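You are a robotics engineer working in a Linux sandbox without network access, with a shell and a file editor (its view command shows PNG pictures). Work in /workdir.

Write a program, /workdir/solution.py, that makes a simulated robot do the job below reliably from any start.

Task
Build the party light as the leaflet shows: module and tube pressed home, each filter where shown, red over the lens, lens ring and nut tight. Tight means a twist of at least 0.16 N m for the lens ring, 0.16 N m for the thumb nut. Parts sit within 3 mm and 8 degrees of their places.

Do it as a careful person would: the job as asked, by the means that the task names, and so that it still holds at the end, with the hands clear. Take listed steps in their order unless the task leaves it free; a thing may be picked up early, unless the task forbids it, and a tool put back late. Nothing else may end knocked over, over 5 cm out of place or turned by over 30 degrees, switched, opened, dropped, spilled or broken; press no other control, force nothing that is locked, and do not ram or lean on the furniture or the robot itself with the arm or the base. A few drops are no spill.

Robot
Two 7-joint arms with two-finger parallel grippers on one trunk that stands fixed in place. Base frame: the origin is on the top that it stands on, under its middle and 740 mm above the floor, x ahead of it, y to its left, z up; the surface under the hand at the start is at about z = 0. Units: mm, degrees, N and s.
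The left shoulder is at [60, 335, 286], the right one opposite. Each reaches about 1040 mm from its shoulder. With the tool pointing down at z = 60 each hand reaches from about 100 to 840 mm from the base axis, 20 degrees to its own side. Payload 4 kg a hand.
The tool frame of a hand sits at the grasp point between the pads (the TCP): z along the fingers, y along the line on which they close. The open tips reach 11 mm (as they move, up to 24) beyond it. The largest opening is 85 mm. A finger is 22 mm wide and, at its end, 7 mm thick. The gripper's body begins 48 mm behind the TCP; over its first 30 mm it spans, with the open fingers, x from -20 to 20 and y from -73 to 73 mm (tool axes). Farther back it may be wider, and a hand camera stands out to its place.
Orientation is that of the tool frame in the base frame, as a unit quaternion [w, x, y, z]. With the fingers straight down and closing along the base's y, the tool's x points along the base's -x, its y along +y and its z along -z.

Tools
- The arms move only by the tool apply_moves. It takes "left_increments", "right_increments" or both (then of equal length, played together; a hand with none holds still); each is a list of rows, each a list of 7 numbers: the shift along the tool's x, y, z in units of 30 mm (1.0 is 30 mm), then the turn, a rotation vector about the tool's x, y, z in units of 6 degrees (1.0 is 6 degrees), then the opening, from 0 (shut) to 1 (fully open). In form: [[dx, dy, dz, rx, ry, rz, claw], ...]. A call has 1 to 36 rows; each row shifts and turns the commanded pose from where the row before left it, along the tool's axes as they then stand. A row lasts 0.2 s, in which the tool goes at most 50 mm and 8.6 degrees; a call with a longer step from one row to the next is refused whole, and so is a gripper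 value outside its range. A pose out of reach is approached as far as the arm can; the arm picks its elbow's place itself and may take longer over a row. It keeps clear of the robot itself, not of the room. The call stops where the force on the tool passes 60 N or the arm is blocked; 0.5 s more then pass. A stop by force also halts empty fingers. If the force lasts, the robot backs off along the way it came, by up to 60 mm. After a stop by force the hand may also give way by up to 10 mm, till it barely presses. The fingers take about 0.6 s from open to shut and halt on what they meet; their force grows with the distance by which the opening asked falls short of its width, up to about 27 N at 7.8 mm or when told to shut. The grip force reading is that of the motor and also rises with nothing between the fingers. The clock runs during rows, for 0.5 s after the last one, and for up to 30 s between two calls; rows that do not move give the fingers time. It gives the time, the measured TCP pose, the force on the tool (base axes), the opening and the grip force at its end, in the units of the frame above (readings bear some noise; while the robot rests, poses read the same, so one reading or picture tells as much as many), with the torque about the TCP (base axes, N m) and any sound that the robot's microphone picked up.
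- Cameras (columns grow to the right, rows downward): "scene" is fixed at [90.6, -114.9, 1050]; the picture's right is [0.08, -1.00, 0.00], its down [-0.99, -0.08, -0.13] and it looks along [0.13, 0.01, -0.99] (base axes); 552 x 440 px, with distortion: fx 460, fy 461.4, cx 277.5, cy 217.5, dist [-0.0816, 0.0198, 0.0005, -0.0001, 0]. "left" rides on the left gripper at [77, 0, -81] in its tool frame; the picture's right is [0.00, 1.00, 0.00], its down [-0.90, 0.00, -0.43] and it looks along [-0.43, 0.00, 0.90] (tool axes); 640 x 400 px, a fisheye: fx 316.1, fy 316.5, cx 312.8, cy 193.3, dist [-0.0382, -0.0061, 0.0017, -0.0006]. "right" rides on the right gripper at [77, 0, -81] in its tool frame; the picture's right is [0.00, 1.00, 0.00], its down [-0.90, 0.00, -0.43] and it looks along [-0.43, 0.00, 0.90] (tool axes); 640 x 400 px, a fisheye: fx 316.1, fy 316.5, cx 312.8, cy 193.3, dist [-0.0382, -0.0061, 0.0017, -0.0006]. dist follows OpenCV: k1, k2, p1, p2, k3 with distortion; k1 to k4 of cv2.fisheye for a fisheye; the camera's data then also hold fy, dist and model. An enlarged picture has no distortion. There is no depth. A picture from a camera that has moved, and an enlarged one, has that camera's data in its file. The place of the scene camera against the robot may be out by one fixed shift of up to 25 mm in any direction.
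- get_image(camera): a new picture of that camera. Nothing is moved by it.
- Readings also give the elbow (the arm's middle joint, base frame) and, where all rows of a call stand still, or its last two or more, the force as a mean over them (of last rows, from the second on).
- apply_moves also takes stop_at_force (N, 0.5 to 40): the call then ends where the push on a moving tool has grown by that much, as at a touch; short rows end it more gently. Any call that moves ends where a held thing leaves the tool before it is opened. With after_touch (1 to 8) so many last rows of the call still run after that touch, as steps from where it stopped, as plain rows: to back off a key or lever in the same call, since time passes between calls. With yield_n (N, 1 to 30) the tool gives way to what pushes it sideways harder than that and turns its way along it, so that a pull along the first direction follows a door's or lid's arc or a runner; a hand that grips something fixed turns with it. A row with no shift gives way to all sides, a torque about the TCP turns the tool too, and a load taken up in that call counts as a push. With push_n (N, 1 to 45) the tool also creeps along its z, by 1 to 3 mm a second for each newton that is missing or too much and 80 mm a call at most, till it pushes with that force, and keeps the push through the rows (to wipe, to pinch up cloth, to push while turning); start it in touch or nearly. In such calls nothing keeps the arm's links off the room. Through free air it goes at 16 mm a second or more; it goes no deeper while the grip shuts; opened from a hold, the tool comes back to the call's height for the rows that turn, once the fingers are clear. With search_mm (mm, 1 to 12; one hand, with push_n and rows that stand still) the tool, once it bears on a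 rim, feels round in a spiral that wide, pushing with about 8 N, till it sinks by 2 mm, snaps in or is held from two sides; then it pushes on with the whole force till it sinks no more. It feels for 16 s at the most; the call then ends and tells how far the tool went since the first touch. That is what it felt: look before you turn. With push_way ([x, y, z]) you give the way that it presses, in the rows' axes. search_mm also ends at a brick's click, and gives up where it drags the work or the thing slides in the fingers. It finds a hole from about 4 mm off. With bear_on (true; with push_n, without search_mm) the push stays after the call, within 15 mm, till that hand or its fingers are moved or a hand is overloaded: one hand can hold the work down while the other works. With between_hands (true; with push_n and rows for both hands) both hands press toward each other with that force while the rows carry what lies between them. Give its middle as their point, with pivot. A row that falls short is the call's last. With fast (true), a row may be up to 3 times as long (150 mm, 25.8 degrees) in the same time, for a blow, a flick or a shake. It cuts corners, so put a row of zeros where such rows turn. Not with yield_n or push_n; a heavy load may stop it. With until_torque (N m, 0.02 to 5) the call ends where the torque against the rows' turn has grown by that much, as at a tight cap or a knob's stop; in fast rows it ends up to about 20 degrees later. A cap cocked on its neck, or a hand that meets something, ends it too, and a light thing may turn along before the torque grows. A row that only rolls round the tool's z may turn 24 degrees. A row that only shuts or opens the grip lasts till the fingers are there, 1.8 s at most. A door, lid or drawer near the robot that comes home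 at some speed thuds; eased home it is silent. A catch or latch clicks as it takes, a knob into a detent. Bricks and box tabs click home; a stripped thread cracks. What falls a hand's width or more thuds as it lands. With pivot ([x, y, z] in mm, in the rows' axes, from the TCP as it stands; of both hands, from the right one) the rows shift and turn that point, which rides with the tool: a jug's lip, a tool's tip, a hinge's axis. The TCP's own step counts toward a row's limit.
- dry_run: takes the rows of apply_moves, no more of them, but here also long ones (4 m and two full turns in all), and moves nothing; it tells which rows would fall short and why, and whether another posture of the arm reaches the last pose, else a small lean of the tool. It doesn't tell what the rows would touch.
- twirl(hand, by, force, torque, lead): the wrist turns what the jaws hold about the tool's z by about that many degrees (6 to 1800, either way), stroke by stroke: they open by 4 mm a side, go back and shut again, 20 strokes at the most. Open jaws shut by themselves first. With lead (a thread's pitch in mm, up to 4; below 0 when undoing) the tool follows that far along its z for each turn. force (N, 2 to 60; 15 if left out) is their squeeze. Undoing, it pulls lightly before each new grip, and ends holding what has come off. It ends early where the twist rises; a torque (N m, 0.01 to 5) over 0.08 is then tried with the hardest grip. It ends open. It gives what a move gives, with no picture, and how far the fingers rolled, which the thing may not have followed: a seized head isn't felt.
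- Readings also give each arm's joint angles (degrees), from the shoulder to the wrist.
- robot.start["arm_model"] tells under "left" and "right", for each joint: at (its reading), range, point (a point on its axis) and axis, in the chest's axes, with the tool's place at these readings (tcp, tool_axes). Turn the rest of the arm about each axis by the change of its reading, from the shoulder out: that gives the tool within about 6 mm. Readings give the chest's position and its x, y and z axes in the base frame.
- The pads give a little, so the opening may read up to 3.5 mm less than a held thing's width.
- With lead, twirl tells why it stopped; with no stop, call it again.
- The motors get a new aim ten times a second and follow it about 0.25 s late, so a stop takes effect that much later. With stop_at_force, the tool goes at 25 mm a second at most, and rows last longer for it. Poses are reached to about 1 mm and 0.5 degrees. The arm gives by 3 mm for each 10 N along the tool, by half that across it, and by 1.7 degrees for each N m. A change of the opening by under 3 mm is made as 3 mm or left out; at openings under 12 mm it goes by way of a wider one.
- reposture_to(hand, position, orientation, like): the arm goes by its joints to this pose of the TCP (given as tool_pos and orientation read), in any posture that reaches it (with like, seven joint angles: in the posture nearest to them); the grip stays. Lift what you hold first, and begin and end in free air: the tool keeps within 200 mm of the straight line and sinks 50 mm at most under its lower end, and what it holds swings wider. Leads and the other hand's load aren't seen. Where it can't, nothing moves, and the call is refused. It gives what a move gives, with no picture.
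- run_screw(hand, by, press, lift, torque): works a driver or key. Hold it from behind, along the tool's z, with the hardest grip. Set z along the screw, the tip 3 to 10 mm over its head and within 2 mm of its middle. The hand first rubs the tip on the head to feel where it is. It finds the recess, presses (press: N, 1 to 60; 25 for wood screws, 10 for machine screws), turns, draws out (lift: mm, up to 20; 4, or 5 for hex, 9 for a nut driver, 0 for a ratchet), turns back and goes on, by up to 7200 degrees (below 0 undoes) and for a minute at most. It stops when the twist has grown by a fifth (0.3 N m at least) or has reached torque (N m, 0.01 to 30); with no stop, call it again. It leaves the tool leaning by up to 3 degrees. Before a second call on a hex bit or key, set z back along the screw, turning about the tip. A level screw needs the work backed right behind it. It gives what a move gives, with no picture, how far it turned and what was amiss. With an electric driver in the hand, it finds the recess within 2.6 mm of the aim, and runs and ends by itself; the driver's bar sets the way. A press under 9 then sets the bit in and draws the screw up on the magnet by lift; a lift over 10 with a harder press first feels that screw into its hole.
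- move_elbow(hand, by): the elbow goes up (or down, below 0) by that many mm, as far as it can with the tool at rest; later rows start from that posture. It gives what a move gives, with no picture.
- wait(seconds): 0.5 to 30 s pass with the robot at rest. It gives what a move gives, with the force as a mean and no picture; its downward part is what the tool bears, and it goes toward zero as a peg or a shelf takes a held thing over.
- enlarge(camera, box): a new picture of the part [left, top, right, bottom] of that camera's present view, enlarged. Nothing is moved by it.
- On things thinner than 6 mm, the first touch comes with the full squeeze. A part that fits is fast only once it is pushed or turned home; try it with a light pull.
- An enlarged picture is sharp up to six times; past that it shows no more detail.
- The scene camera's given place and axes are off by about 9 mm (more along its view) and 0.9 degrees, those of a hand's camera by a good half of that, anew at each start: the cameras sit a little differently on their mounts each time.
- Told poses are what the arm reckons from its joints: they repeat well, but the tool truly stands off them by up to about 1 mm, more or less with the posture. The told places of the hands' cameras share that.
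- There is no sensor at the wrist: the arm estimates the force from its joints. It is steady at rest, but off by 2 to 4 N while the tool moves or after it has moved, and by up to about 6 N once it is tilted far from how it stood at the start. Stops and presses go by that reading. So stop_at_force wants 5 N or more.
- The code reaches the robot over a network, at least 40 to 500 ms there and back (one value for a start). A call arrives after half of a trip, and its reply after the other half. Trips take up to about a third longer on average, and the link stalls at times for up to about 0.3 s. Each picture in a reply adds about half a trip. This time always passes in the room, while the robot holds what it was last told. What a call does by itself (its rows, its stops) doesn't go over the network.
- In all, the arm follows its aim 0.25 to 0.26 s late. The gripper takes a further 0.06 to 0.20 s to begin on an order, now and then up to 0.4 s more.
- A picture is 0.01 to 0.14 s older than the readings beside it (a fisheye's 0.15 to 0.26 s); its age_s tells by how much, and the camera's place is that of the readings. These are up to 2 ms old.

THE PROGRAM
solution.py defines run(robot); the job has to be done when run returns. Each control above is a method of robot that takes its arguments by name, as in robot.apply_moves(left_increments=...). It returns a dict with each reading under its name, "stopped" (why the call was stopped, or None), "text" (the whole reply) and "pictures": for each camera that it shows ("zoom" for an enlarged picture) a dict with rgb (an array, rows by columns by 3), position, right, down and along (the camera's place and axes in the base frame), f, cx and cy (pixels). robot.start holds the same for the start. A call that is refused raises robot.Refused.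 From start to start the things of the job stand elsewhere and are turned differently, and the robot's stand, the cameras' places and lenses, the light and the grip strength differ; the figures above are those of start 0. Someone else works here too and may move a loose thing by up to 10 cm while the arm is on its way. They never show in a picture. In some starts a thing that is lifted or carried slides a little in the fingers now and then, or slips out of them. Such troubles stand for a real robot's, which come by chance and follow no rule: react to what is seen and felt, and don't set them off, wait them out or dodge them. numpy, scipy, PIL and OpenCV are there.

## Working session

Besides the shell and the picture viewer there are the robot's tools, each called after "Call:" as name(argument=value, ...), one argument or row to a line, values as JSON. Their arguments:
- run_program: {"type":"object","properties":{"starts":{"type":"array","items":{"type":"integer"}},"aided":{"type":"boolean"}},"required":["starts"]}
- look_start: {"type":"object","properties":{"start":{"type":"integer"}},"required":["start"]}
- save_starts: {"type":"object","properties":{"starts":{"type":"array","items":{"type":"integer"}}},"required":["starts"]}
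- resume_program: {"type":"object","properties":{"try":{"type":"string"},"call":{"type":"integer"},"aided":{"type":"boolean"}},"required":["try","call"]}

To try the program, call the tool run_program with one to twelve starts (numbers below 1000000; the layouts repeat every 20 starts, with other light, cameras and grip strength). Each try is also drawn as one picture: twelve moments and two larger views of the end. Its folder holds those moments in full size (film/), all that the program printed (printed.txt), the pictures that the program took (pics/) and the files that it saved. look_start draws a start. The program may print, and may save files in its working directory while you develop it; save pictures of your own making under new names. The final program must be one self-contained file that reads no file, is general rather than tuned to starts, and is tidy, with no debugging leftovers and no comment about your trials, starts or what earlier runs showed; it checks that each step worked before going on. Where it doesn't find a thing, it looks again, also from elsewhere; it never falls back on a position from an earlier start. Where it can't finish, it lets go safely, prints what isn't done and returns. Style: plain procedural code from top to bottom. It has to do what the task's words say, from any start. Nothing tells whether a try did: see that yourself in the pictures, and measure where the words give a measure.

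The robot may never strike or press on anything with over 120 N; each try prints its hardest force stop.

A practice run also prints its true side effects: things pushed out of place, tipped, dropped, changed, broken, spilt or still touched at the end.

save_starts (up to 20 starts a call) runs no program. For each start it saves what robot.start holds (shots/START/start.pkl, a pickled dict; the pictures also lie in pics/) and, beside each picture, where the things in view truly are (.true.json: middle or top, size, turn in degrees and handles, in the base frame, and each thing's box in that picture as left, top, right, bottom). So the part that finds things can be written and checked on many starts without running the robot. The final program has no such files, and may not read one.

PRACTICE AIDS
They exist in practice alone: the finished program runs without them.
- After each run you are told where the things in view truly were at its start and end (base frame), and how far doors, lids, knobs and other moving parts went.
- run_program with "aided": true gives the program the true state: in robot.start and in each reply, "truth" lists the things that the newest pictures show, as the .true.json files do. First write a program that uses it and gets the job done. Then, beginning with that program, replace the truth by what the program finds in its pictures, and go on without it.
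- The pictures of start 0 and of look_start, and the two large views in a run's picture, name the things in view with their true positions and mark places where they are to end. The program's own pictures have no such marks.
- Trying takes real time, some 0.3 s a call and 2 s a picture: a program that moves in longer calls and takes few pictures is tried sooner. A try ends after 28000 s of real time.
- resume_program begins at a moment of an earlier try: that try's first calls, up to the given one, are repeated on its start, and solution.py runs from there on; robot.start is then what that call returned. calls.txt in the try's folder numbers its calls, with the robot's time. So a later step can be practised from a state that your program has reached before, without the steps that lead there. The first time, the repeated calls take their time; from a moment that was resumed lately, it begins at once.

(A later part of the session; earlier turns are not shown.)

View /workdir/pics/a.png

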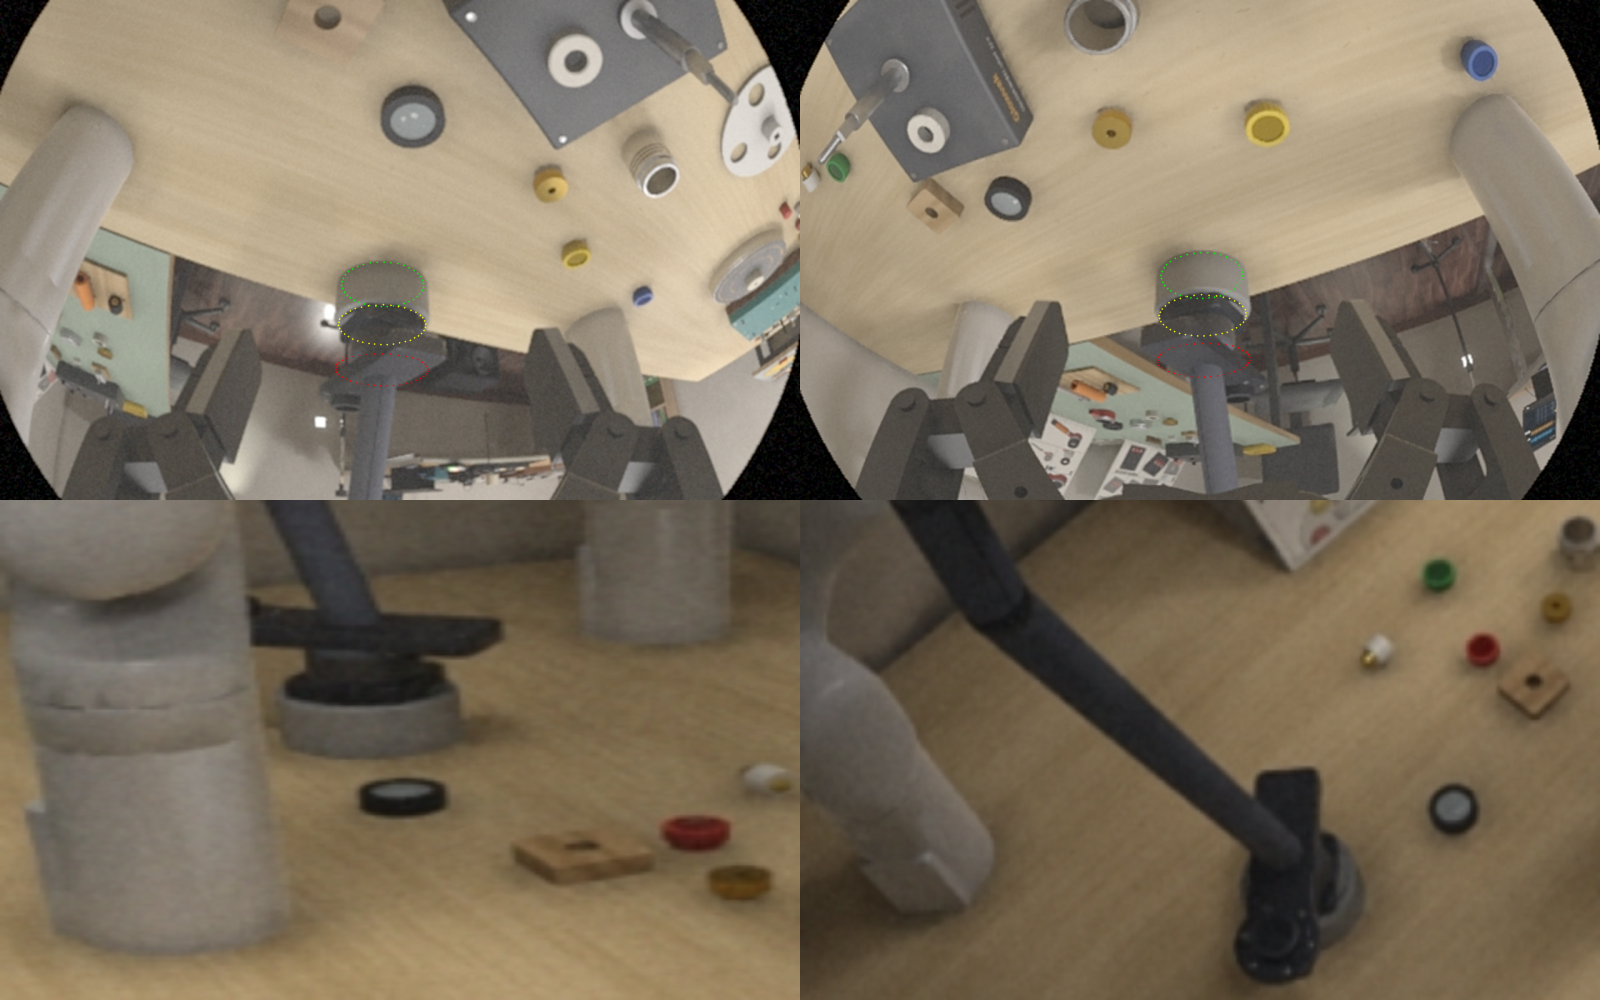

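```bash
cd /workdir && ls && wc -l src/* dev/* && cat src/a_head.py src/b_move.py
```

```text
dev
pics
runs
shots
solution.py
src
start0
   200 src/a_head.py
   145 src/b_move.py
   182 src/c_see.py
    80 src/d_find.py
   147 src/e_scan.py
   138 src/f_plan.py
   251 src/g_act.py
    63 dev/bundle.py
    30 dev/cstat.py
    19 dev/e1.py
    10 dev/e2.py
    56 dev/e3.py
     7 dev/e4.py
    20 dev/grid.py
    16 dev/leaf.py
   145 dev/lib0.py
    39 dev/log.py
     9 dev/m1.py
    26 dev/m2.py
     9 dev/m3.py
    35 dev/meas.py
    27 dev/mock.py
    12 dev/mont.py
     4 dev/mounts.pkl
    13 dev/ortho.py
     4 dev/pk.py
    25 dev/poses.pkl
     9 dev/show.py
    11 dev/t1.py
    17 dev/t2.py
    17 dev/t3.py
     8 dev/t4.py
     7 dev/t5.py
    10 dev/t6.py
    34 dev/vz.py
  1825 total
"""Builds the party light: module, tube, lens ring, wheel, four filters, thumb nut.

The hand cameras find each part by its colours and then fit its edges. A part is
measured on the table, again in the fingers and again when it has been let go.
Lengths are in mm and angles in degrees. A tool pose is (x, y, z, yaw, pitch):
yaw is the heading of the camera's side, and pitch leans the fingers that way.
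The pose of a thing is a 4 x 4 matrix with its origin at the foot of its axis.
"""
from operator import itemgetter
from types import SimpleNamespace

import cv2
import numpy as np
from scipy.ndimage import distance_transform_edt
from scipy.spatial.transform import Rotation

UP = np.array([0.0, 0.0, 1.0])
SIDE = {"left": 1, "right": -1}
OTHER = {"left": "right", "right": "left"}
UPPER_ARM, FOREARM, WRIST = 420.8, 314.4, 309.5
LOW, HIGH = 190, 350

# A shape is (solids, hollows). Each of them is a drum (x, y, radius, foot, top)
# or a box (x, y, half length, half width, foot, top).
SPOKES = [(50, 0), (0, 50), (-50, 0), (0, -50)]
FILTER = ([(0, 0, 13, 0, 6), (0, 0, 15.6, 6, 17)], [(0, 0, 11.7, 14.8, 17)])
SHAPES = {
    "housing": (
        [(38, 0, 79.2, 59.4, 0, 40), (0, 0, 16.45, 40, 50.7), (50, 0, 12.75, 40, 46.4),
         (50, 0, 6.95, 46.4, 97.4), (50, 0, 4, 4, 97.4, 111.7), (50, 0, 2.9, 111.7, 132)]
        + [(38 + x, y, 2.4, 40, 40) for x in (71, -71) for y in (51, -51)],
        [(0, 0, 7.2, 41, 50.7)],
    ),
    "module": ([(0, 0, 7, 0, 9), (0, 0, 11.4, 9, 27)], []),
    "tube": ([(0, 0, 20, 0, 34.1), (0, 0, 17.7, 34.1, 42)], [(0, 0, 15.5, 0, 42)]),
    "ring": ([(0, 0, 21.75, 0, 16)], [(0, 0, 15, 14, 16)]),
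    "wheel": (
        [(0, 0, 71.7, 0, 6), (0, 0, 12.25, 6, 24)],
        [(x, y, 13.6, 0, 6) for x, y in SPOKES] + [(0, 0, 4.4, 4.4, 0, 24)],
    ),
    "red": FILTER, "yellow": FILTER, "blue": FILTER, "green": FILTER,
    "nut": ([(0, 0, 14.05, 0, 16)], [(0, 0, 3.5, 0, 16)]),
}

state = SimpleNamespace()


class Trouble(Exception):
    """A step did not go as planned."""


# ---------------------------------------------------------------- geometry

def frame(place=(0, 0, 0), turn=(0, 0, 0)):
    pose = np.eye(4)
    pose[:3, :3] = Rotation.from_rotvec(np.radians(turn)).as_matrix()
    pose[:3, 3] = place
    return pose


def carried(pose, points):
    return points @ pose[:3, :3].T + pose[:3, 3]


def local(pose, points):
    return (points - pose[:3, 3]) @ pose[:3, :3]


def heading(vector):
    return np.degrees(np.arctan2(vector[..., 1], vector[..., 0]))


def wrapped(angle):
    return (angle + 180) % 360 - 180


def length(vector):
    return np.linalg.norm(vector, axis=-1)


def circle(radius, count):
    angle = np.linspace(0, 2 * np.pi, count, endpoint=False)
    return radius * np.c_[np.cos(angle), np.sin(angle), 0 * angle]


def gap_to_solid(solid, points):
    x, y, z = points[..., 0] - solid[0], points[..., 1] - solid[1], points[..., 2]
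    if len(solid) == 5:
        sideways = np.hypot(x, y) - solid[2]
    else:
        sideways = np.maximum(abs(x) - solid[2], abs(y) - solid[3])
    return np.maximum(sideways, np.maximum(solid[-2] - z, z - solid[-1]))


def body(name):
    """The shape of a thing with its hollows filled."""
    return SHAPES[name][0], []


def gap_to(shape, pose, points):
    """How far points are from a shape; below zero inside it."""
    points = local(pose, points)
    gap = np.min([gap_to_solid(solid, points) for solid in shape[0]], axis=0)
    for *outline, foot, top in shape[1]:
        gap = np.maximum(gap, -gap_to_solid((*outline, foot - 0.3, top + 0.3), points))
    return gap


# ---------------------------------------------------------------- the arms

def tool_axes(poses):
    yaw, pitch = np.radians(poses[..., 3]), np.radians(poses[..., 4])
    c, s, cp, sp = np.cos(yaw), np.sin(yaw), np.cos(pitch), np.sin(pitch)
    rows = [[c * cp, s, c * sp], [s * cp, -c, s * sp], [sp, 0 * c, -cp]]
    return np.stack([np.stack(row, -1) for row in rows], -2)


def tool_frame(pose):
    result = frame(pose[:3])
    result[:3, :3] = tool_axes(np.asarray(pose, float))
    return result


def raised(pose, by):
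    return pose + np.array([0, 0, by, 0, 0])


def tips(width):
    """How far the finger tips reach beyond the TCP at this opening."""
    return -32.6 + np.sqrt(57.15 ** 2 - (width / 2 - 4.9) ** 2)


def shoulder(hand):
    return np.array([60.0, 330.0 * SIDE[hand], 286.0])


def posture(hand, poses):
    """The joint angles that reach these poses with the elbow up."""
    axes = tool_axes(poses)
    along = axes[..., 2]
    reach = poses[..., :3] - WRIST * along - shoulder(hand)
    span, swing = length(reach), np.radians(heading(reach))

    def corner(a, b, opposite):
        return np.arccos(np.clip((a * a + b * b - opposite ** 2) / (2 * a * b), -1, 1))

    def about(axis, a, b):
        return np.arctan2(np.sum(np.cross(a, b) * axis, -1), np.sum(a * b, -1))

    bend = np.pi - corner(UPPER_ARM, FOREARM, span)
    lean = np.arccos(reach[..., 2] / span) - corner(UPPER_ARM, span, FOREARM)
    outward = np.stack([np.cos(swing), np.sin(swing), 0 * swing], -1)
    fore = outward * np.sin(lean + bend)[..., None] + UP * np.cos(lean + bend)[..., None]
    hinge = np.cross(fore, along)
    side = SIDE[hand]
    joints = [-side * swing, lean, 0 * lean, bend, side * about(fore, np.cross(UP, outward), hinge),
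              np.arccos(np.clip(np.sum(fore * along, -1), -1, 1)),
              side * about(along, hinge, -axes[..., 1])]
    return np.degrees(np.stack(joints, -1))


def arm_chain(hand, joints):
    """Shoulder, elbow, wrist and TCP for rows of joint angles, and the tool's axes."""
    rolls = joints[:, ::2] * SIDE[hand] * [-1, 1, 1, 1] + [0, 0, 0, 180]
    turn, places = Rotation.identity(), [shoulder(hand) + 0 * joints[:, :3]]
    for i, link in enumerate((UPPER_ARM, FOREARM, WRIST)):
        turn = turn * Rotation.from_euler("ZY", np.c_[rolls[:, i], joints[:, 2 * i + 1]], degrees=True)
        places.append(places[-1] + turn.apply(link * UP))
    return np.stack(places, 1), (turn * Rotation.from_rotvec(rolls[:, 3:] * UP, degrees=True)).as_matrix()


def joint_room(joints):
    """Degrees left to the nearest end of the joints' useful ranges."""
    low = np.array([-150, -110, -90, 22, -125, -90, -169])
    high = np.array([150, 110, 90, 141, 125, 112, 169])
    return np.minimum(joints - low, high - joints).min(-1)


def arm_balls(hand, joints, width, load=()):
    """Balls that cover load, hand and forearm: their middles, radii, and a weight for each one's gap."""
    half, end = width / 2, tips(width)
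    pairs = [(7.5, half + 3.8, end - 3.5, 3.8, 3), (5, half + 8, end - 13, 7.5, 2),
             (4, half + 11, end - 26, 10, 2), (0, half + 19, end - 48, 16, 1),
             (0, 18, -68, 22, 1), (0, 52, -70, 22, 1)]
    balls = [(i * x, j * y, z, r, w) for x, y, z, r, w in pairs for i in {1, -1 if x else 1} for j in (1, -1)]
    balls += [(x, j * y, z, r, 1) for x, y, z, r in [(81, 10, -98, 24), (57, 22, -150, 34)] for j in (1, -1)]
    balls += [(-40, 0, -102, 26, 1)] + [(0, 0, -z, 46, 1) for z in range(110, 311, 40)]
    balls = np.array(balls + [(*point, 0, 1) for point in load], float)
    places, axes = arm_chain(hand, joints)
    middles = places[:, 3:] + balls[:, :3] @ axes.transpose(0, 2, 1)
    forearm = places[:, 2:3] + np.linspace(0.2, 1, 5)[:, None] * (places[:, 1:2] - places[:, 2:3])
    return np.concatenate([middles, forearm], 1), np.r_[balls[:, 3], [55] * 5], np.r_[balls[:, 4], [1] * 5]


def fingers(width):
    """The two fingers as a shape in the tool frame, a little larger than they are."""
    half, end = width / 2, tips(width)
    steps = [(4, 11.5, 4.3, end - 39, end + 0.5), (11, 12, 6, end - 45, end - 5),
             (17, 15, 17, end - 90, end - 30)]
    return [(0, j * (half + y), hx, hy, low, high) for y, hx, hy, low, high in steps for j in (1, -1)], []


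# ---------------------------------------------------------------- room and routes

def obstacles():
    stand = [(0, 0, 62, 0, 110), (-80, 0, 110, 32, 0, 450)]
    stand += [(*shoulder(hand)[:2], 55, 0, 345) for hand in SIDE]
    easel, wall = [(70, 0, 70, 222, 0, 315)], [(705, 0, 500, 2000, -100, 2000)]
    return [((stand, []), np.eye(4)), ((easel, []), state.leaflet @ frame(turn=(0, 30, 0))),
            ((wall, []), state.leaflet)] + [(body(name), pose) for name, pose in state.things.items()]


def room_at(points):
    gaps = [gap_to(shape, pose, points) for shape, pose in obstacles()]
    gaps += [np.maximum(on_map(spread, points), points[..., 2] - top) for spread, top in state.clutter]
    return np.min(gaps, axis=0)


def clearance(hand, joints, width, load=()):
    """The least gap, for each posture, between the arm with its load and all that is known to be about."""
    middles, radii, weights = arm_balls(hand, joints, width, load)
    chain = arm_chain(OTHER[hand], posture(OTHER[hand], state.parking[OTHER[hand]])[None])[0][0]
    spine = np.concatenate([np.linspace(a, b, 6) for a, b in zip(chain, chain[1:])])
    other_arm = (length(middles[:, :, None] - spine) - np.repeat([65, 65, 95], 6)).min(-1)
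    return ((np.min([middles[..., 2], room_at(middles), other_arm], axis=0) - radii) * weights).min(-1)


def between(a, b, step=45, turn=8):
    b = np.r_[b[:3], a[3] + wrapped(b[3] - a[3]), b[4]]
    count = int(np.ceil(max(length(b[:3] - a[:3]) / step, length(b[3:] - a[3:]) / turn, 1)))
    return list(np.linspace(a, b, count + 1)[1:])


def crossing_height(hand, goal):
    """The lowest height at which the arm can swing over to a pose, or None."""
    start, width = state.aim[hand], state.opening[hand] or state.read[hand + "_width"]
    load = carried(state.held.pose, contour(state.held.name)[::8]) if state.held else ()
    floor = max(start[2], goal[2], LOW)
    for height in [floor] + [z for z in range(LOW, 461, 40) if z > floor]:
        ends = posture(hand, np.array([raised(pose, height - pose[2]) for pose in (start, goal)]))
        gaps = clearance(hand, np.linspace(*ends, 40), width, load)
        if ends[:, 3].min() > 15 and gaps.min() > np.clip(gaps[[0, -1]].min() - 3, 0, 20):
            return height
    return None


# ---------------------------------------------------------------- moving

def note(reply):
    state.read.update({key: value for key, value in reply.items() if key != "pictures"})
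    state.heard += " ".join(line for line in reply["text"].splitlines() if line.startswith("heard"))
    return reply


def measured_frame(hand):
    w, x, y, z = state.read[hand + "_orientation"]
    pose = frame(state.read[hand + "_tool_pos"])
    pose[:3, :3] = Rotation.from_quat([x, y, z, w]).as_matrix()
    return pose


def measured(hand):
    pose = measured_frame(hand)
    yaw = heading(pose[:3, 1]) + 90
    return np.r_[pose[:3, 3], yaw, np.degrees(np.arctan2(pose[2, 0], -pose[2, 2]))]


def play(hand, path, rest=0, **options):
    """Runs through the poses, one a row. Tells whether a touch that was asked for ended it."""
    frames = [tool_frame(pose) for pose in [state.aim[hand], *path]]
    steps = [np.linalg.inv(a) @ b for a, b in zip(frames, frames[1:])] + [np.eye(4)] * rest
    rows = [[*step[:3, 3] / 30, *Rotation.from_matrix(step[:3, :3]).as_rotvec(degrees=True) / 6,
             state.opening[hand] / 85] for step in steps]
    if len(path):
        state.aim[hand] = np.array(path[-1])
    for first in range(0, len(rows), 36):
        part = np.round(rows[first:first + 36], 7).tolist()
        reply = note(state.robot.apply_moves(**{hand + "_increments": part}, **options))
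        if "as much as was asked" in (reply["stopped"] or ""):
            state.aim[hand][2] = measured(hand)[2]
            return True
        if reply["stopped"] or "out of reach" in reply["text"]:
            state.aim[hand] = measured(hand)
            raise Trouble(f"the {hand} arm stopped: {reply['stopped'] or 'out of reach'}")
    return False


def go(hand, goal, rest=0, step=45, **options):
    return play(hand, between(state.aim[hand], goal, step), rest, **options)


def roll(hand, by):
    """Turns an upright hand about its own axis."""
    turns = np.linspace(0, by, int(np.ceil(abs(by) / 22)) + 1)[1:]
    play(hand, [state.aim[hand] + [0, 0, 0, turn, 0] for turn in turns])


def swing(hand, goal):
    """Goes to a pose by the joints, which also puts the elbow up."""
    start, end = np.array(state.read[hand + "_joint angles"]), posture(hand, goal)
    legs = int(max(abs(end - start)[[0, 4, 5]]) // 80) + 1
    for joints in np.linspace(start, end, legs + 1)[1:]:
        places, axes = arm_chain(hand, joints[None])
        x, y, z, w = Rotation.from_matrix(axes[0]).as_quat().tolist()
        try:
            reply = note(state.robot.reposture_to(hand=hand, position=places[0, 3].tolist(),
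                                                  orientation=[w, x, y, z], like=joints.tolist()))
        except state.robot.Refused as error:
            reply = {"stopped": str(error)}
        if reply["stopped"]:
            state.aim[hand] = measured(hand)
            raise Trouble(f"the {hand} arm stopped: {reply['stopped']}")
    state.aim[hand] = np.array(goal)


def travel(hand, goal, rest=2):
    """Straight up, over, and straight down, with the other arm parked."""
    if not state.parked[OTHER[hand]]:
        park(OTHER[hand])
    height = crossing_height(hand, goal)
    if height is None:
        raise Trouble(f"no clear way for the {hand} arm")
    state.parked[hand] = False
    if height > state.aim[hand][2] + 1:
        go(hand, raised(state.aim[hand], height - state.aim[hand][2]))
    swing(hand, raised(goal, height - goal[2]))
    go(hand, goal, rest)


def set_opening(hand, width):
    state.opening[hand] = width
    play(hand, [], rest=1)
    return state.read[hand + "_width"]


def park(hand):
    """Takes an arm out of the way, to its own side."""
    for angle in sorted(range(-60, 141, 10), key=lambda angle: abs(angle - 88)):
        yaw = SIDE[hand] * angle
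        place = np.r_[carried(frame(shoulder(hand), (0, 0, yaw)), np.array([300, 0, 0]))[:2], HIGH, yaw, 0]
        if clearance(hand, posture(hand, place[None]), 85)[0] > 40 and crossing_height(hand, place):
            travel(hand, place, rest=0)
            state.parking[hand], state.parked[hand] = place, True
            return
    raise Trouble(f"no place to park the {hand} arm")
```

```bash
cd /workdir && cat src/c_see.py src/d_find.py
```

```text
# ---------------------------------------------------------------- pictures

CAMERA = frame((77, 0, -81), (0, -25.5, 0)) @ frame(turn=(0, 0, 90))


def project(view, points):
    x, y, z = np.moveaxis(local(view.camera, points), -1, 0)
    if view.dist is None:
        scale = 1 / np.maximum(z, 1e-3)
    else:
        off_axis = np.hypot(x, y) + 1e-9
        angle = np.minimum(np.arctan2(off_axis, z), 1.4)
        scale = angle * np.polyval([*view.dist[::-1], 1], angle ** 2) / off_axis
    return np.stack([x * scale, y * scale], -1) * view.focus + view.middle


def as_view(hand, picture):
    """A picture together with its lens and the camera's place."""
    tool = measured_frame(hand)
    return SimpleNamespace(
        hand=hand, tool=tool, camera=tool @ state.mount[hand], width=state.read[hand + "_width"],
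        image=picture["rgb"].astype(np.float32), dist=picture.get("dist"),
        focus=np.array([picture["f"], picture.get("fy", picture["f"])]),
        middle=np.array([picture["cx"], picture["cy"]]))


def wide_view(hand):
    return as_view(hand, state.robot.get_image(camera=hand)["pictures"][hand])


def close_view(hand, points):
    """An enlarged picture of the part of the view that holds these points."""
    pixels = project(as_view(hand, state.robot.start["pictures"][hand]), points)
    low, high = (np.clip(corner, 30, (610, 370)) for corner in (pixels.min(0), pixels.max(0)))
    middle, half = (low + high) / 2, max(high - low) / 2 + 30
    box = np.clip([*middle - half, *middle + half], 0, (640, 400, 640, 400)).astype(int)
    return as_view(hand, state.robot.enlarge(camera=hand, box=box.tolist())["pictures"]["zoom"])


def in_picture(view, pixels, margin=0):
    return ((pixels >= margin) & (pixels <= np.array(view.image.shape[1::-1]) - 1 - margin)).all(-1)


def sample(image, pixels):
    pixels = pixels.astype(np.float32)
    return cv2.remap(image, pixels[..., 0], pixels[..., 1], cv2.INTER_LINEAR)


def pixels_per_mm(view, point):
    return view.focus[0] / length(point - view.camera[:3, 3])


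# ---------------------------------------------------------------- fitting edges

QUALITY = itemgetter(1)


def outline(shape, eye):
    """Points on the edges and flanks of a shape as seen from the eye, and the way each edge runs."""
    points, ways, lines = [], [], []
    for x, y, *half, foot, top in shape[0] + shape[1]:
        middle = np.array([x, y, 0.0])
        if len(half) == 1:
            rim = circle(half[0], int(np.clip(4 * half[0], 12, 100)))
            points += [middle + rim + z * UP for z in {foot, top}]
            ways += [np.cross(UP, rim) / half[0]] * len({foot, top})
            spread = np.arccos(min(1, half[0] / length((eye - middle)[:2])))
            angles = np.radians(heading(eye - middle)) + np.array([spread, -spread])
            corners = middle + half[0] * np.c_[np.cos(angles), np.sin(angles), [0, 0]]
        else:
            corners = middle + np.array([(1, 1, 0), (-1, 1, 0), (-1, -1, 0), (1, -1, 0)]) * [*half, 0]
            lines += [(corners[i - 1] + z * UP, corners[i] + z * UP) for i in range(4) for z in (foot, top)]
        if top > foot + 1:
            lines += [(corner + foot * UP, corner + top * UP) for corner in corners]
    for a, b in lines:
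        count = int(np.clip(length(b - a) / 1.5, 2, 30))
        points.append(np.linspace(a, b, count + 2)[1:-1])
        ways.append(np.tile((b - a) / length(b - a), (count, 1)))
    return np.concatenate(points), np.concatenate(ways)


def contour(name):
    return outline(SHAPES[name], np.full(3, 1000))[0]


def visible_edges(view, shape, pose, blockers):
    eye = view.camera[:3, 3]
    points, ways = outline(shape, local(pose, eye))
    places = carried(pose, points)
    keep = (places[:, 2] > 0.8) & (gap_to(shape, pose, places) < 0.4) & in_picture(view, project(view, places), 6)
    points, ways, places = points[keep], ways[keep], places[keep]
    rays = (eye - places) / length(eye - places)[:, None]
    steps = np.minimum(np.linspace(0.7, 13, 70) ** 2, length(eye - places)[:, None] - 30)
    along = places[:, None] + rays[:, None] * steps[..., None]
    keep = np.all([gap_to(*body, along).min(1) > -0.1 for body in [(shape, pose), *blockers]], axis=0)
    return points[keep], ways[keep]


def edge_normals(view, pose, points, ways):
    pixels = project(view, carried(pose, points))
    run = project(view, carried(pose, points + 0.1 * ways)) - pixels
    return pixels, run[:, ::-1] * (1, -1) / (length(run)[:, None] + 1e-9)


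def best_shift(view, pixels, normals, scale, reach):
    """The shift in the picture, within reach mm, that lays the edges on the most contrast."""
    shrink = min(1, 1.6 / scale)
    image = cv2.GaussianBlur(cv2.resize(view.image, None, fx=shrink, fy=shrink, interpolation=cv2.INTER_AREA),
                             (0, 0), 0.8)
    slopes = np.stack(np.gradient(np.log(image + 20), axis=(1, 0)), -1)
    span = np.arange(-int(reach * scale * shrink), int(reach * scale * shrink) + 1)
    shifts = np.stack(np.meshgrid(span, span), -1).reshape(-1, 2)
    every = len(pixels) // 200 + 1
    spots = np.round((pixels[::every] + 0.5) * shrink - 0.5).astype(int) + shifts[:, None]
    spots = np.clip(spots, 0, np.array(image.shape[1::-1]) - 1)
    contrast = length(np.einsum("spcd,pd->spc", slopes[spots[..., 1], spots[..., 0]], normals[::every]))
    return shifts[np.argmax((contrast / (contrast + 0.06)).mean(1))] / shrink


def edge_offsets(image, pixels, normals, reach):
    """For each point, how far along its normal the picture's edge lies, and how strong that is."""
    steps = np.arange(-int(reach) - 3, int(reach) + 4)
    profile = sample(image, pixels[:, None] + normals[:, None] * steps[:, None])
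    slope = length(profile[:, 2:] - profile[:, :-2])
    before, here, after = slope[:, :-2], slope[:, 1:-1], slope[:, 2:]
    strength = here / (profile[:, 2:-2].mean(-1) + 20) * (here > before) * (here >= after)
    best = np.argmax(strength / (strength + 0.15) * np.exp(-(steps[2:-2] / (reach + 0.5)) ** 2), 1)
    before, here, after, strength = (a[np.arange(len(best)), best] for a in (before, here, after, strength))
    return steps[2:-2][best] + np.clip((after - before) / (4 * here - 2 * before - 2 * after + 1e-6), -1, 1), strength


def fit(view, shape, pose, freedom, reach, blockers=(), axes=None):
    """Moves a shape until its edges lie on those of the picture.

    freedom holds the likely size of the three shifts and three turns, along the given axes;
    zero keeps one fixed. Gives the pose and the share of the visible edges that were found.
    """
    axes = np.eye(3) if axes is None else axes
    freedom = np.array(freedom, float)
    scale = pixels_per_mm(view, pose[:3, 3])
    image = cv2.GaussianBlur(view.image, (0, 0), 1.0)

    def moved(change):
        result = frame(turn=axes @ (change * freedom)[3:]) @ pose
        result[:3, 3] = pose[:3, 3] + axes @ (change * freedom)[:3]
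        return result

    change = np.zeros(6)
    for turn, slack in enumerate([None, 2.5, 2, 1.5, 1, 1, 0.6, 0.6, 0.4, 0.4, 0.4]):
        if turn in (0, 1, 5):
            points, ways = visible_edges(view, shape, moved(change), blockers)
            if len(points) < 15:
                return pose, 0
        pixels, normals = edge_normals(view, moved(change), points, ways)
        if slack is None:
            offsets, weights = normals @ best_shift(view, pixels, normals, scale, reach), 1 / scale
        else:
            slack = max(slack * scale, 1.5)
            offsets, strength = edge_offsets(image, pixels, normals, slack)
            weights = strength / (strength + 0.1) / (1 + (2 * offsets / slack) ** 2) / slack
        slopes = np.stack([np.sum((project(view, carried(moved(change + 1e-3 * unit), points)) - pixels)
                                  * normals, 1) * 1e3 * weights for unit in np.eye(6)], 1)
        change += np.linalg.solve(slopes.T @ slopes + np.eye(6), slopes.T @ (offsets * weights) - change)
    return moved(change), np.mean((abs(offsets) < slack) & (strength > 0.05))


def calibrate(hand):
    """Finds how the camera sits on its hand from a picture of the open finger pads."""
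    end, freedom = tips(85) + 0.4, (4, 4, 4, 0.5, 0.5, 0.5)
    pads = [(0, j * y, 11, half, end - 37.4, end) for j in (1, -1) for y, half in ((43.41, 0.75), (46.71, 2.55))], []
    view = close_view(hand, carried(measured_frame(hand), outline(pads, UP)[0]))
    pose, quality = max((fit(view, pads, frame(depth * view.camera[:3, 2]) @ view.tool, freedom, 15)
                         for depth in range(-20, 21, 2)), key=QUALITY)
    for step in (3, 1.5, 1.5):
        shifts = [sign * step * way for sign in (1, -1) for way in (view.tool[:3, 2], view.camera[:3, 2])]
        pose, quality = max([(pose, quality)] + [fit(view, pads, frame(shift) @ pose, freedom, 0) for shift in shifts],
                            key=QUALITY)
    if quality > 0.7:
        state.mount[hand] = np.linalg.inv(pose) @ view.camera
    state.calibrated[hand] = quality > 0.7


# ---------------------------------------------------------------- colours and the table

CELL = 4
GRID = np.stack(np.meshgrid(np.arange(-300, 1000, CELL), np.arange(-1100, 1100, CELL), 0.0, indexing="ij"), -1)[:, :, 0]

# Hue, its tolerance, least and most saturation; grey is (0, 0) in the plane of log R/G and log B/G.
HUES = {"table": (-64, 28, 0.15, 0.44), "gold": (-75, 24, 0.46, 9), "red": (-8, 28, 0.3, 9),
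        "green": (-137, 32, 0.22, 9), "blue": (115, 40, 0.22, 9), "grey": (0, 999, -1, 0.17)}


def tints(view):
    log = np.log(cv2.GaussianBlur(view.image, (0, 0), 2.5 if view.dist is None else 0.7) + 4)
    return np.dstack([log[..., 0] - log[..., 1], log[..., 2] - log[..., 1], log.mean(-1)])


def colours(view):
    """Masks of the picture for each colour, with the wooden table as the reference."""
    tint = tints(view)
    if view.hand not in state.wood:
        state.wood[view.hand] = np.median(tint[(tint[..., 0] - tint[..., 1] > 0.3) & (tint[..., 2] > 3.9)], axis=0)
    tint += (0.12, -0.25, 0) - state.wood[view.hand]
    hue, saturation, light = heading(tint), length(tint[..., :2]), tint[..., 2]
    masks = {name: (abs(wrapped(hue - middle)) < width) & (saturation > least) & (saturation < most)
             for name, (middle, width, least, most) in HUES.items()}
    masks["table"] &= light > -1
    masks["dark"] = (saturation < 0.25) & (light < -0.2)
    masks["pale"] = masks["grey"] & (light > -0.45)
    return masks


def shows(view, mask, points):
    """Whether each point falls on the mask."""
    pixels = np.round(project(view, points)).astype(int)
    inside = in_picture(view, pixels)
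    return inside & mask[pixels[..., 1] * inside, pixels[..., 0] * inside]


def on_map(values, points):
    cells = np.clip(np.round((points - GRID[0, 0])[..., :2] / CELL).astype(int), 0, np.array(values.shape) - 1)
    return values[cells[..., 0], cells[..., 1]]


def blobs(mask, across):
    """The mask without what is narrower than so many cells."""
    brush = cv2.getStructuringElement(cv2.MORPH_ELLIPSE, (across, across))
    return cv2.morphologyEx(mask.astype(np.uint8), cv2.MORPH_OPEN, brush) > 0


def add_to_map(view):
    masks = colours(view)
    _, labels = cv2.connectedComponents(shows(view, blobs(masks["table"], 3), GRID).astype(np.uint8))
    state.bare |= labels == np.argmax(np.bincount(labels.ravel(), minlength=2)[1:]) + 1
    state.paper |= shows(view, masks["pale"], GRID)


def map_clutter():
    """Whatever hides the table and is no part of the job, with a height that goes by its size and place."""
    for name, pose in state.things.items():
        state.bare |= gap_to(body(name), pose, GRID + 8 * UP) < 16
    depth, side, _ = np.moveaxis(local(state.leaflet, GRID), -1, 0)
    hidden = ~state.bare & ((depth < -15) | (abs(side) > 260))
    state.clutter = [(CELL * distance_transform_edt(~mask), top) for mask, top in
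                     [(blobs(hidden, 3), 20), (blobs(hidden, 17), 60), (blobs(hidden & (depth > -15), 17), 280)]]


def find_leaflet():
    """The pose of the easel's front edge: 420 mm of paper with bare table before it and at its sides."""
    evidence = np.where(state.bare, 1, -1 * state.paper).astype(np.float32)
    best = (1.7, None)
    for yaw in range(-90, 91):
        depth, side, _ = np.moveaxis(local(frame(GRID[64, 64], (0, 0, yaw)), GRID[:129, :129]), -1, 0)
        areas = [(1, (abs(depth + 10) < 10) & (abs(side) < 230)), (-1, (abs(depth - 30) < 30) & (abs(side) < 210)),
                 (0.5, (abs(depth - 15) < 15) & (abs(abs(side) - 225) < 15))]
        kernel = sum(weight * area / area.sum() for weight, area in areas).astype(np.float32)
        score = cv2.filter2D(evidence, -1, kernel, borderType=cv2.BORDER_CONSTANT)
        if score.max() > best[0]:
            best = score.max(), frame(GRID.reshape(-1, 3)[score.argmax()], (0, 0, yaw))
    return best[1]
```

```bash
cd /workdir && cat src/e_scan.py src/f_plan.py
```

```text
# ---------------------------------------------------------------- finding the parts

def band(radius, height, x=0, y=0):
    return circle(radius, 12) + (x, y, height)


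def box_band(margin, height):
    ring = circle(1, 24)
    return ring / abs(ring).max(1)[:, None] * (79 + margin, 59 + margin, 0) + (38, 0, height)


# Points of each thing, and the colour that a picture shows there.
SIGNS = {
    "housing": [(band(29, 40), "dark"), (box_band(-12, 40), "dark"), (band(12, 51), "pale"), (box_band(22, 0), "table")],
    "wheel": [(band(27, 6), "pale"), (band(67, 6), "pale"), (band(84, 3), "table"),
              (np.concatenate([band(9, 3, x, y) for x, y in SPOKES]), "table")],
    "tube": [(band(17, 41), "grey"), (band(18, 37), "grey"), (band(38, 22), "table")],
    "ring": [(band(18.5, 14), "dark"), (band(8, 14), "grey"), (band(33, 6), "table")],
    "module": [(band(6, 18), "pale"), (band(4, 4), "gold"), (band(6, 24), "pale"), (band(23, 16), "table")],
    "nut": [(band(7, 15), "gold"), (band(11, 13), "gold"), (band(24, 6), "table")],
    **{name: [(band(5, 12), colour), (band(12, 13), colour), (band(26, 6), "table")]
       for name, colour in dict(red="red", yellow="gold", blue="blue", green="green").items()},
}
LOOKOUTS = [(300, 280), (300, 30), (300, -30), (300, -280), (180, -520), (480, -450), (180, 520), (480, 400),
            (160, 120), (160, -120), (420, 120), (420, -120), (-20, -600), (-20, 600)]


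def stances(name):
    """The ways in which a thing may rest on the table."""
    if name == "module":
        return [frame(11.4 * UP, yaw * UP) @ frame((-18, 0, 0), (0, 90, 0)) for yaw in range(0, 360, 15)]
    return [frame(turn=yaw * UP) for yaw in {"housing": range(0, 360, 4), "wheel": range(0, 90, 4)}.get(name, [0])]


def likeness(view, masks, signs, pose, places):
    """Shifts a pose to each of the places; gives those where the colours agree, and how well they do."""
    scores = np.ones(len(places))
    for points, colour in signs:
        share = shows(view, masks[colour], places[:, None] + carried(pose, points)).mean(1)
        places, scores = places[share > 0.3], (scores * share)[share > 0.3]
    return places, scores


def candidates(view, name):
    """Places where the picture has the colours of a thing, best first, each with its likeliest poses."""
    masks, found = colours(view), []
    places = GRID[length((GRID - view.camera[:3, 3])[..., :2]) < 400]
    places = likeness(view, masks, SIGNS[name][:1], stances(name)[0], places)[0]
    places = places[np.min([gap_to(*thing, places + 5 * UP) for thing in obstacles()], axis=0) > 0]
    for stance in stances(name):
        found += [(score, place, stance) for place, score in zip(*likeness(view, masks, SIGNS[name], stance, places))]
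    found.sort(key=lambda entry: -entry[0])
    while found and found[0][0] > 0.15:
        best = found[0][1]
        poses = {id(stance): frame(place) @ stance for _, place, stance in found[::-1] if length(place - best) < 12}
        order = dict.fromkeys(id(stance) for _, place, stance in found if length(place - best) < 12)
        yield [poses[key] for key in order][:6]
        found = [entry for entry in found if length(entry[1] - best) > 30]


def blockers(view, name):
    """What may hide a thing from the camera."""
    near = [(SHAPES[other], pose) for other, pose in state.things.items() if other != name]
    if state.held and state.held.name != name:
        near.append((SHAPES[state.held.name], view.tool @ state.held.pose))
    return near + [(fingers(view.width), view.tool)]


def fit_in_place(view, name, pose, reach=10):
    """Fits a thing that keeps its height and its way of resting."""
    turn = 8 if name in ("housing", "wheel") or abs(pose[2, 2]) < 0.7 else 0
    return fit(view, SHAPES[name], pose, (6, 6, 0, 0, 0, turn), reach, blockers(view, name))


def scan(hand, names):
    """Looks about from where the hand is, and notes those of the named things that it finds."""
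    view = wide_view(hand)
    add_to_map(view)
    for name in names:
        for poses, _ in zip(candidates(view, name), range(3)):
            close = close_view(hand, carried(poses[0], 1.2 * contour(name)))
            pose, quality = max((fit_in_place(close, name, pose) for pose in poses), key=QUALITY)
            if quality > 0.65:
                state.things[name] = pose
                break
    map_clutter()


def viewpoint(spot, distance):
    """A hand and a pose from which its camera looks at a spot on the table, or None."""
    for hand in sorted(SIDE, key=lambda hand: length(shoulder(hand) - spot)):
        yaw = heading(spot - shoulder(hand))
        poses = np.array([(0, 0, 0, yaw + turn, pitch) for pitch in (25, 0, 45)
                          for turn in (0, 40, -40, 80, -80, 130, -130)])
        poses[:, :3] = spot - tool_axes(poses) @ carried(CAMERA, distance * UP)
        joints = posture(hand, poses)
        for pose in poses[(joint_room(joints) > 3) & (clearance(hand, joints, 85) > 30)]:
            return hand, pose
    return None


def survey(names, spots, least=0):
    """Looks from above one spot after another until all the named things are found."""
    for name in names:
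        state.things.pop(name, None)
    for spot in spots:
        missing = [name for name in names if name not in state.things]
        if not missing and least <= 0:
            return
        place = viewpoint(np.array([*spot, 0.0]), 440)
        if place:
            try:
                travel(*place)
            except Trouble:
                continue
            hand, least = place[0], least - 1
            set_opening(hand, 85)
            if not state.calibrated[hand]:
                calibrate(hand)
            scan(hand, missing)
    missing = [name for name in names if name not in state.things]
    if missing:
        raise Trouble("cannot find the " + ", ".join(missing))


def begin(robot):
    """Reads the start, finds the leaflet and parks both arms."""
    vars(state).update(
        robot=robot, read={}, heard="", held=None, things={}, clutter=[], wood={},
        last={}, done=["housing"], setbacks=0, dice=np.random.default_rng(0),
        bare=np.zeros(GRID.shape[:2], bool), paper=np.zeros(GRID.shape[:2], bool),
        mount=dict.fromkeys(SIDE, CAMERA), calibrated=dict.fromkeys(SIDE, False),
        opening=dict.fromkeys(SIDE, 85), parked=dict.fromkeys(SIDE, True))
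    note(robot.start)
    state.aim = {hand: measured(hand) for hand in SIDE}
    for hand in SIDE:
        add_to_map(as_view(hand, robot.start["pictures"][hand]))
        go(hand, raised(state.aim[hand], max(0, HIGH - state.aim[hand][2])), rest=2)
        add_to_map(wide_view(hand))
    state.parking = {hand: state.aim[hand].copy() for hand in SIDE}
    state.leaflet = find_leaflet()
    if state.leaflet is None:
        raise Trouble("cannot find the leaflet")
    for hand in SIDE:
        park(hand)


# ---------------------------------------------------------------- choosing grips

def part(width, pads, base, seat, rim, rest, push):
    """A part's width in the fingers and how far above its foot they end; what it is mounted on, and where;
    the heights of its foot on the rim of that place and when it is in; the force that puts it in."""
    return SimpleNamespace(**locals())


PARTS = {
    "module": part(22.8, 11, "housing", (0, 0, 41.5), 51, 41.5, 26),
    "tube": part(40.2, 14, "housing", (0, 0, 40), 51, 40, 28),
    "ring": part(43.8, 4, "housing", (0, 0, 74), 82, 79, 7),
    "wheel": part(24.6, 8, "housing", (50, 0, 97.4), 132, 97.4, 7),
    "red": part(31.6, 8.5, "wheel", (-50, 0, 0), 103.4, 97.4, 7),
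    "yellow": part(31.6, 8.5, "wheel", (0, 50, 0), 103.4, 97.4, 7),
    "blue": part(31.6, 8.5, "wheel", (50, 0, 0), 103.4, 97.4, 7),
    "green": part(31.6, 8.5, "wheel", (0, -50, 0), 103.4, 97.4, 7),
    "nut": part(28.2, 4, "wheel", (0, 0, 24), 132, 127, 7),
}
SPARE = 14


def seat_of(name):
    return state.things[PARTS[name].base] @ frame(PARTS[name].seat)


def rest_of(name):
    """Where a part comes to rest when it is put in, before any screwing."""
    pose = seat_of(name)
    pose[2, 3] = PARTS[name].rest
    return pose


def grip_for(name, lean):
    """The pose of a part in the tool frame, when the fingers lean so far from its axis."""
    c, s = np.cos(np.radians(lean)), np.sin(np.radians(lean))
    tip = tool_frame([11 * c * s * abs(s), 0, PARTS[name].pads + 11 * abs(s), 0, lean])
    return np.linalg.inv(tip @ frame(-tips(PARTS[name].width) * UP))


def tool_poses(grip, pose, step=10):
    """The tool poses, all round, at which a part held with this grip has this pose."""
    lean = np.degrees(np.arctan2(grip[0, 2], -grip[2, 2]))
    if abs(pose[2, 2]) > 0.7:
        spin = heading((tool_frame([0, 0, 0, 0, lean]) @ grip)[:3, 0])
        yaws = heading(pose[:3, 0]) - spin + np.arange(0, 360, step)
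    else:
        yaws = heading(pose[:3, 2]) + np.array([0, 180])
    ahead = pose[0, 2] * np.cos(np.radians(yaws)) + pose[1, 2] * np.sin(np.radians(yaws))
    poses = np.c_[np.zeros((len(yaws), 3)), yaws, wrapped(lean - np.degrees(np.arctan2(ahead, pose[2, 2])))]
    poses[:, :3] = pose[:3, 3] - tool_axes(poses) @ grip[:3, 3]
    return poses


def nearest_yaw(poses, yaw):
    return poses[np.argmin(abs(wrapped(poses[:, 3] - yaw)))]


def hover(poses):
    return np.maximum(raised(poses, 45), [-np.inf, -np.inf, LOW, -np.inf, -np.inf])


def costs(hand, poses, width):
    """How awkward each pose is for an arm; endless where it is out of reach or too close to something."""
    joints = posture(hand, raised(poses, 8))
    room = np.minimum(joint_room(posture(hand, poses)), joint_room(posture(hand, hover(poses))))
    gap, usable = np.zeros(len(poses)), (room > 2) & (abs(poses[:, 4]) < 70)
    if usable.any():
        gap[usable] = clearance(hand, joints[usable], width)
    cost = abs(poses[:, 4]) - 2 * np.minimum(gap, 25) - np.minimum(room, 20)
    return np.where(gap > 6, cost + state.dice.normal(0, 6 * state.setbacks, len(poses)), np.inf)


def placing_costs(hand, name, poses, goal):
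    """On the housing the camera is best kept on the side away from the shaft."""
    cost = costs(hand, poses, PARTS[name].width + SPARE)
    if goal[2, 3] > 30:
        way = goal[:3, 3] - carried(state.things["housing"], np.array([50, 0, 0]))
        way = way if length(way[:2]) > 20 else -state.things["housing"][:3, 0]
        cost += abs(wrapped(poses[:, 3] - heading(way))) * (0.3 if name == "wheel" else 0.08)
    return cost


def plan_move(name, pose, goal):
    """The cost, hand, grip and tool pose for taking a part so that it can be put at the goal."""
    best = (np.inf, None, None, None)
    turning = abs(pose[2, 2] - goal[2, 2]) > 0.5 or abs(pose[2, 2]) < 0.7
    for hand in SIDE:
        for lean in (35, -35, 45, -45, 55, -55, 65, -65) if turning else (0, 15, -15, 30, -30, 42, -42):
            grip = grip_for(name, lean)
            takes, puts = tool_poses(grip, pose), tool_poses(grip, goal)
            taking = costs(hand, takes, PARTS[name].width + SPARE)
            if taking.min() < np.inf:
                putting = placing_costs(hand, name, puts, goal)
                total = taking + (np.tile(putting.reshape(4, 9).min(0), 4) if name == "wheel" else putting.min())
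                best = min(best, (total.min() + 10 * state.parked[hand], hand, grip, takes[total.argmin()]),
                           key=itemgetter(0))
    return best


def free_spots(name):
    """Places on the table with room for a part, the nearest to the housing first."""
    spots = GRID[::12, ::12].reshape(-1, 3)
    spots = spots[room_at(spots + 5 * UP) > SHAPES[name][0][0][2] + 45]
    return spots[np.argsort(length(spots - state.things["housing"][:3, 3]))]


def way_station(name):
    """Where to put a part down so that a second grip can take it to its place."""
    pose, options = state.things[name], []
    for spot in free_spots(name)[:60]:
        for stance in stances(name)[::2]:
            station = frame(spot) @ stance
            first = plan_move(name, pose, station)[0]
            second = plan_move(name, station, rest_of(name))[0] if first < np.inf else np.inf
            if second < np.inf:
                options.append((first + 2 * second, station))
        if len(options) >= 8:
            break
    if not options:
        raise Trouble(f"cannot reach the {name}")
    return min(options, key=itemgetter(0))[1]


def screwing_range(name):
    """A hand, the pose at which its strokes begin, and how far it can turn clockwise from there."""
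    poses, options = tool_poses(grip_for(name, 0), seat_of(name) @ frame(1 * UP))[::-1], []
    for hand in SIDE:
        usable = np.tile(costs(hand, poses, PARTS[name].width + 10) < np.inf, 2)
        for first in range(36):
            sweep = 10 * np.cumprod(usable[first:first + 29]).sum() - 10
            options.append((min(sweep, 110) + sweep / 20 - 15 * state.parked[hand], hand, poses[first], sweep))
    _, hand, pose, sweep = max(options, key=itemgetter(0))
    if sweep < 40:
        raise Trouble(f"no room to turn the {name}")
    return hand, pose, sweep
```

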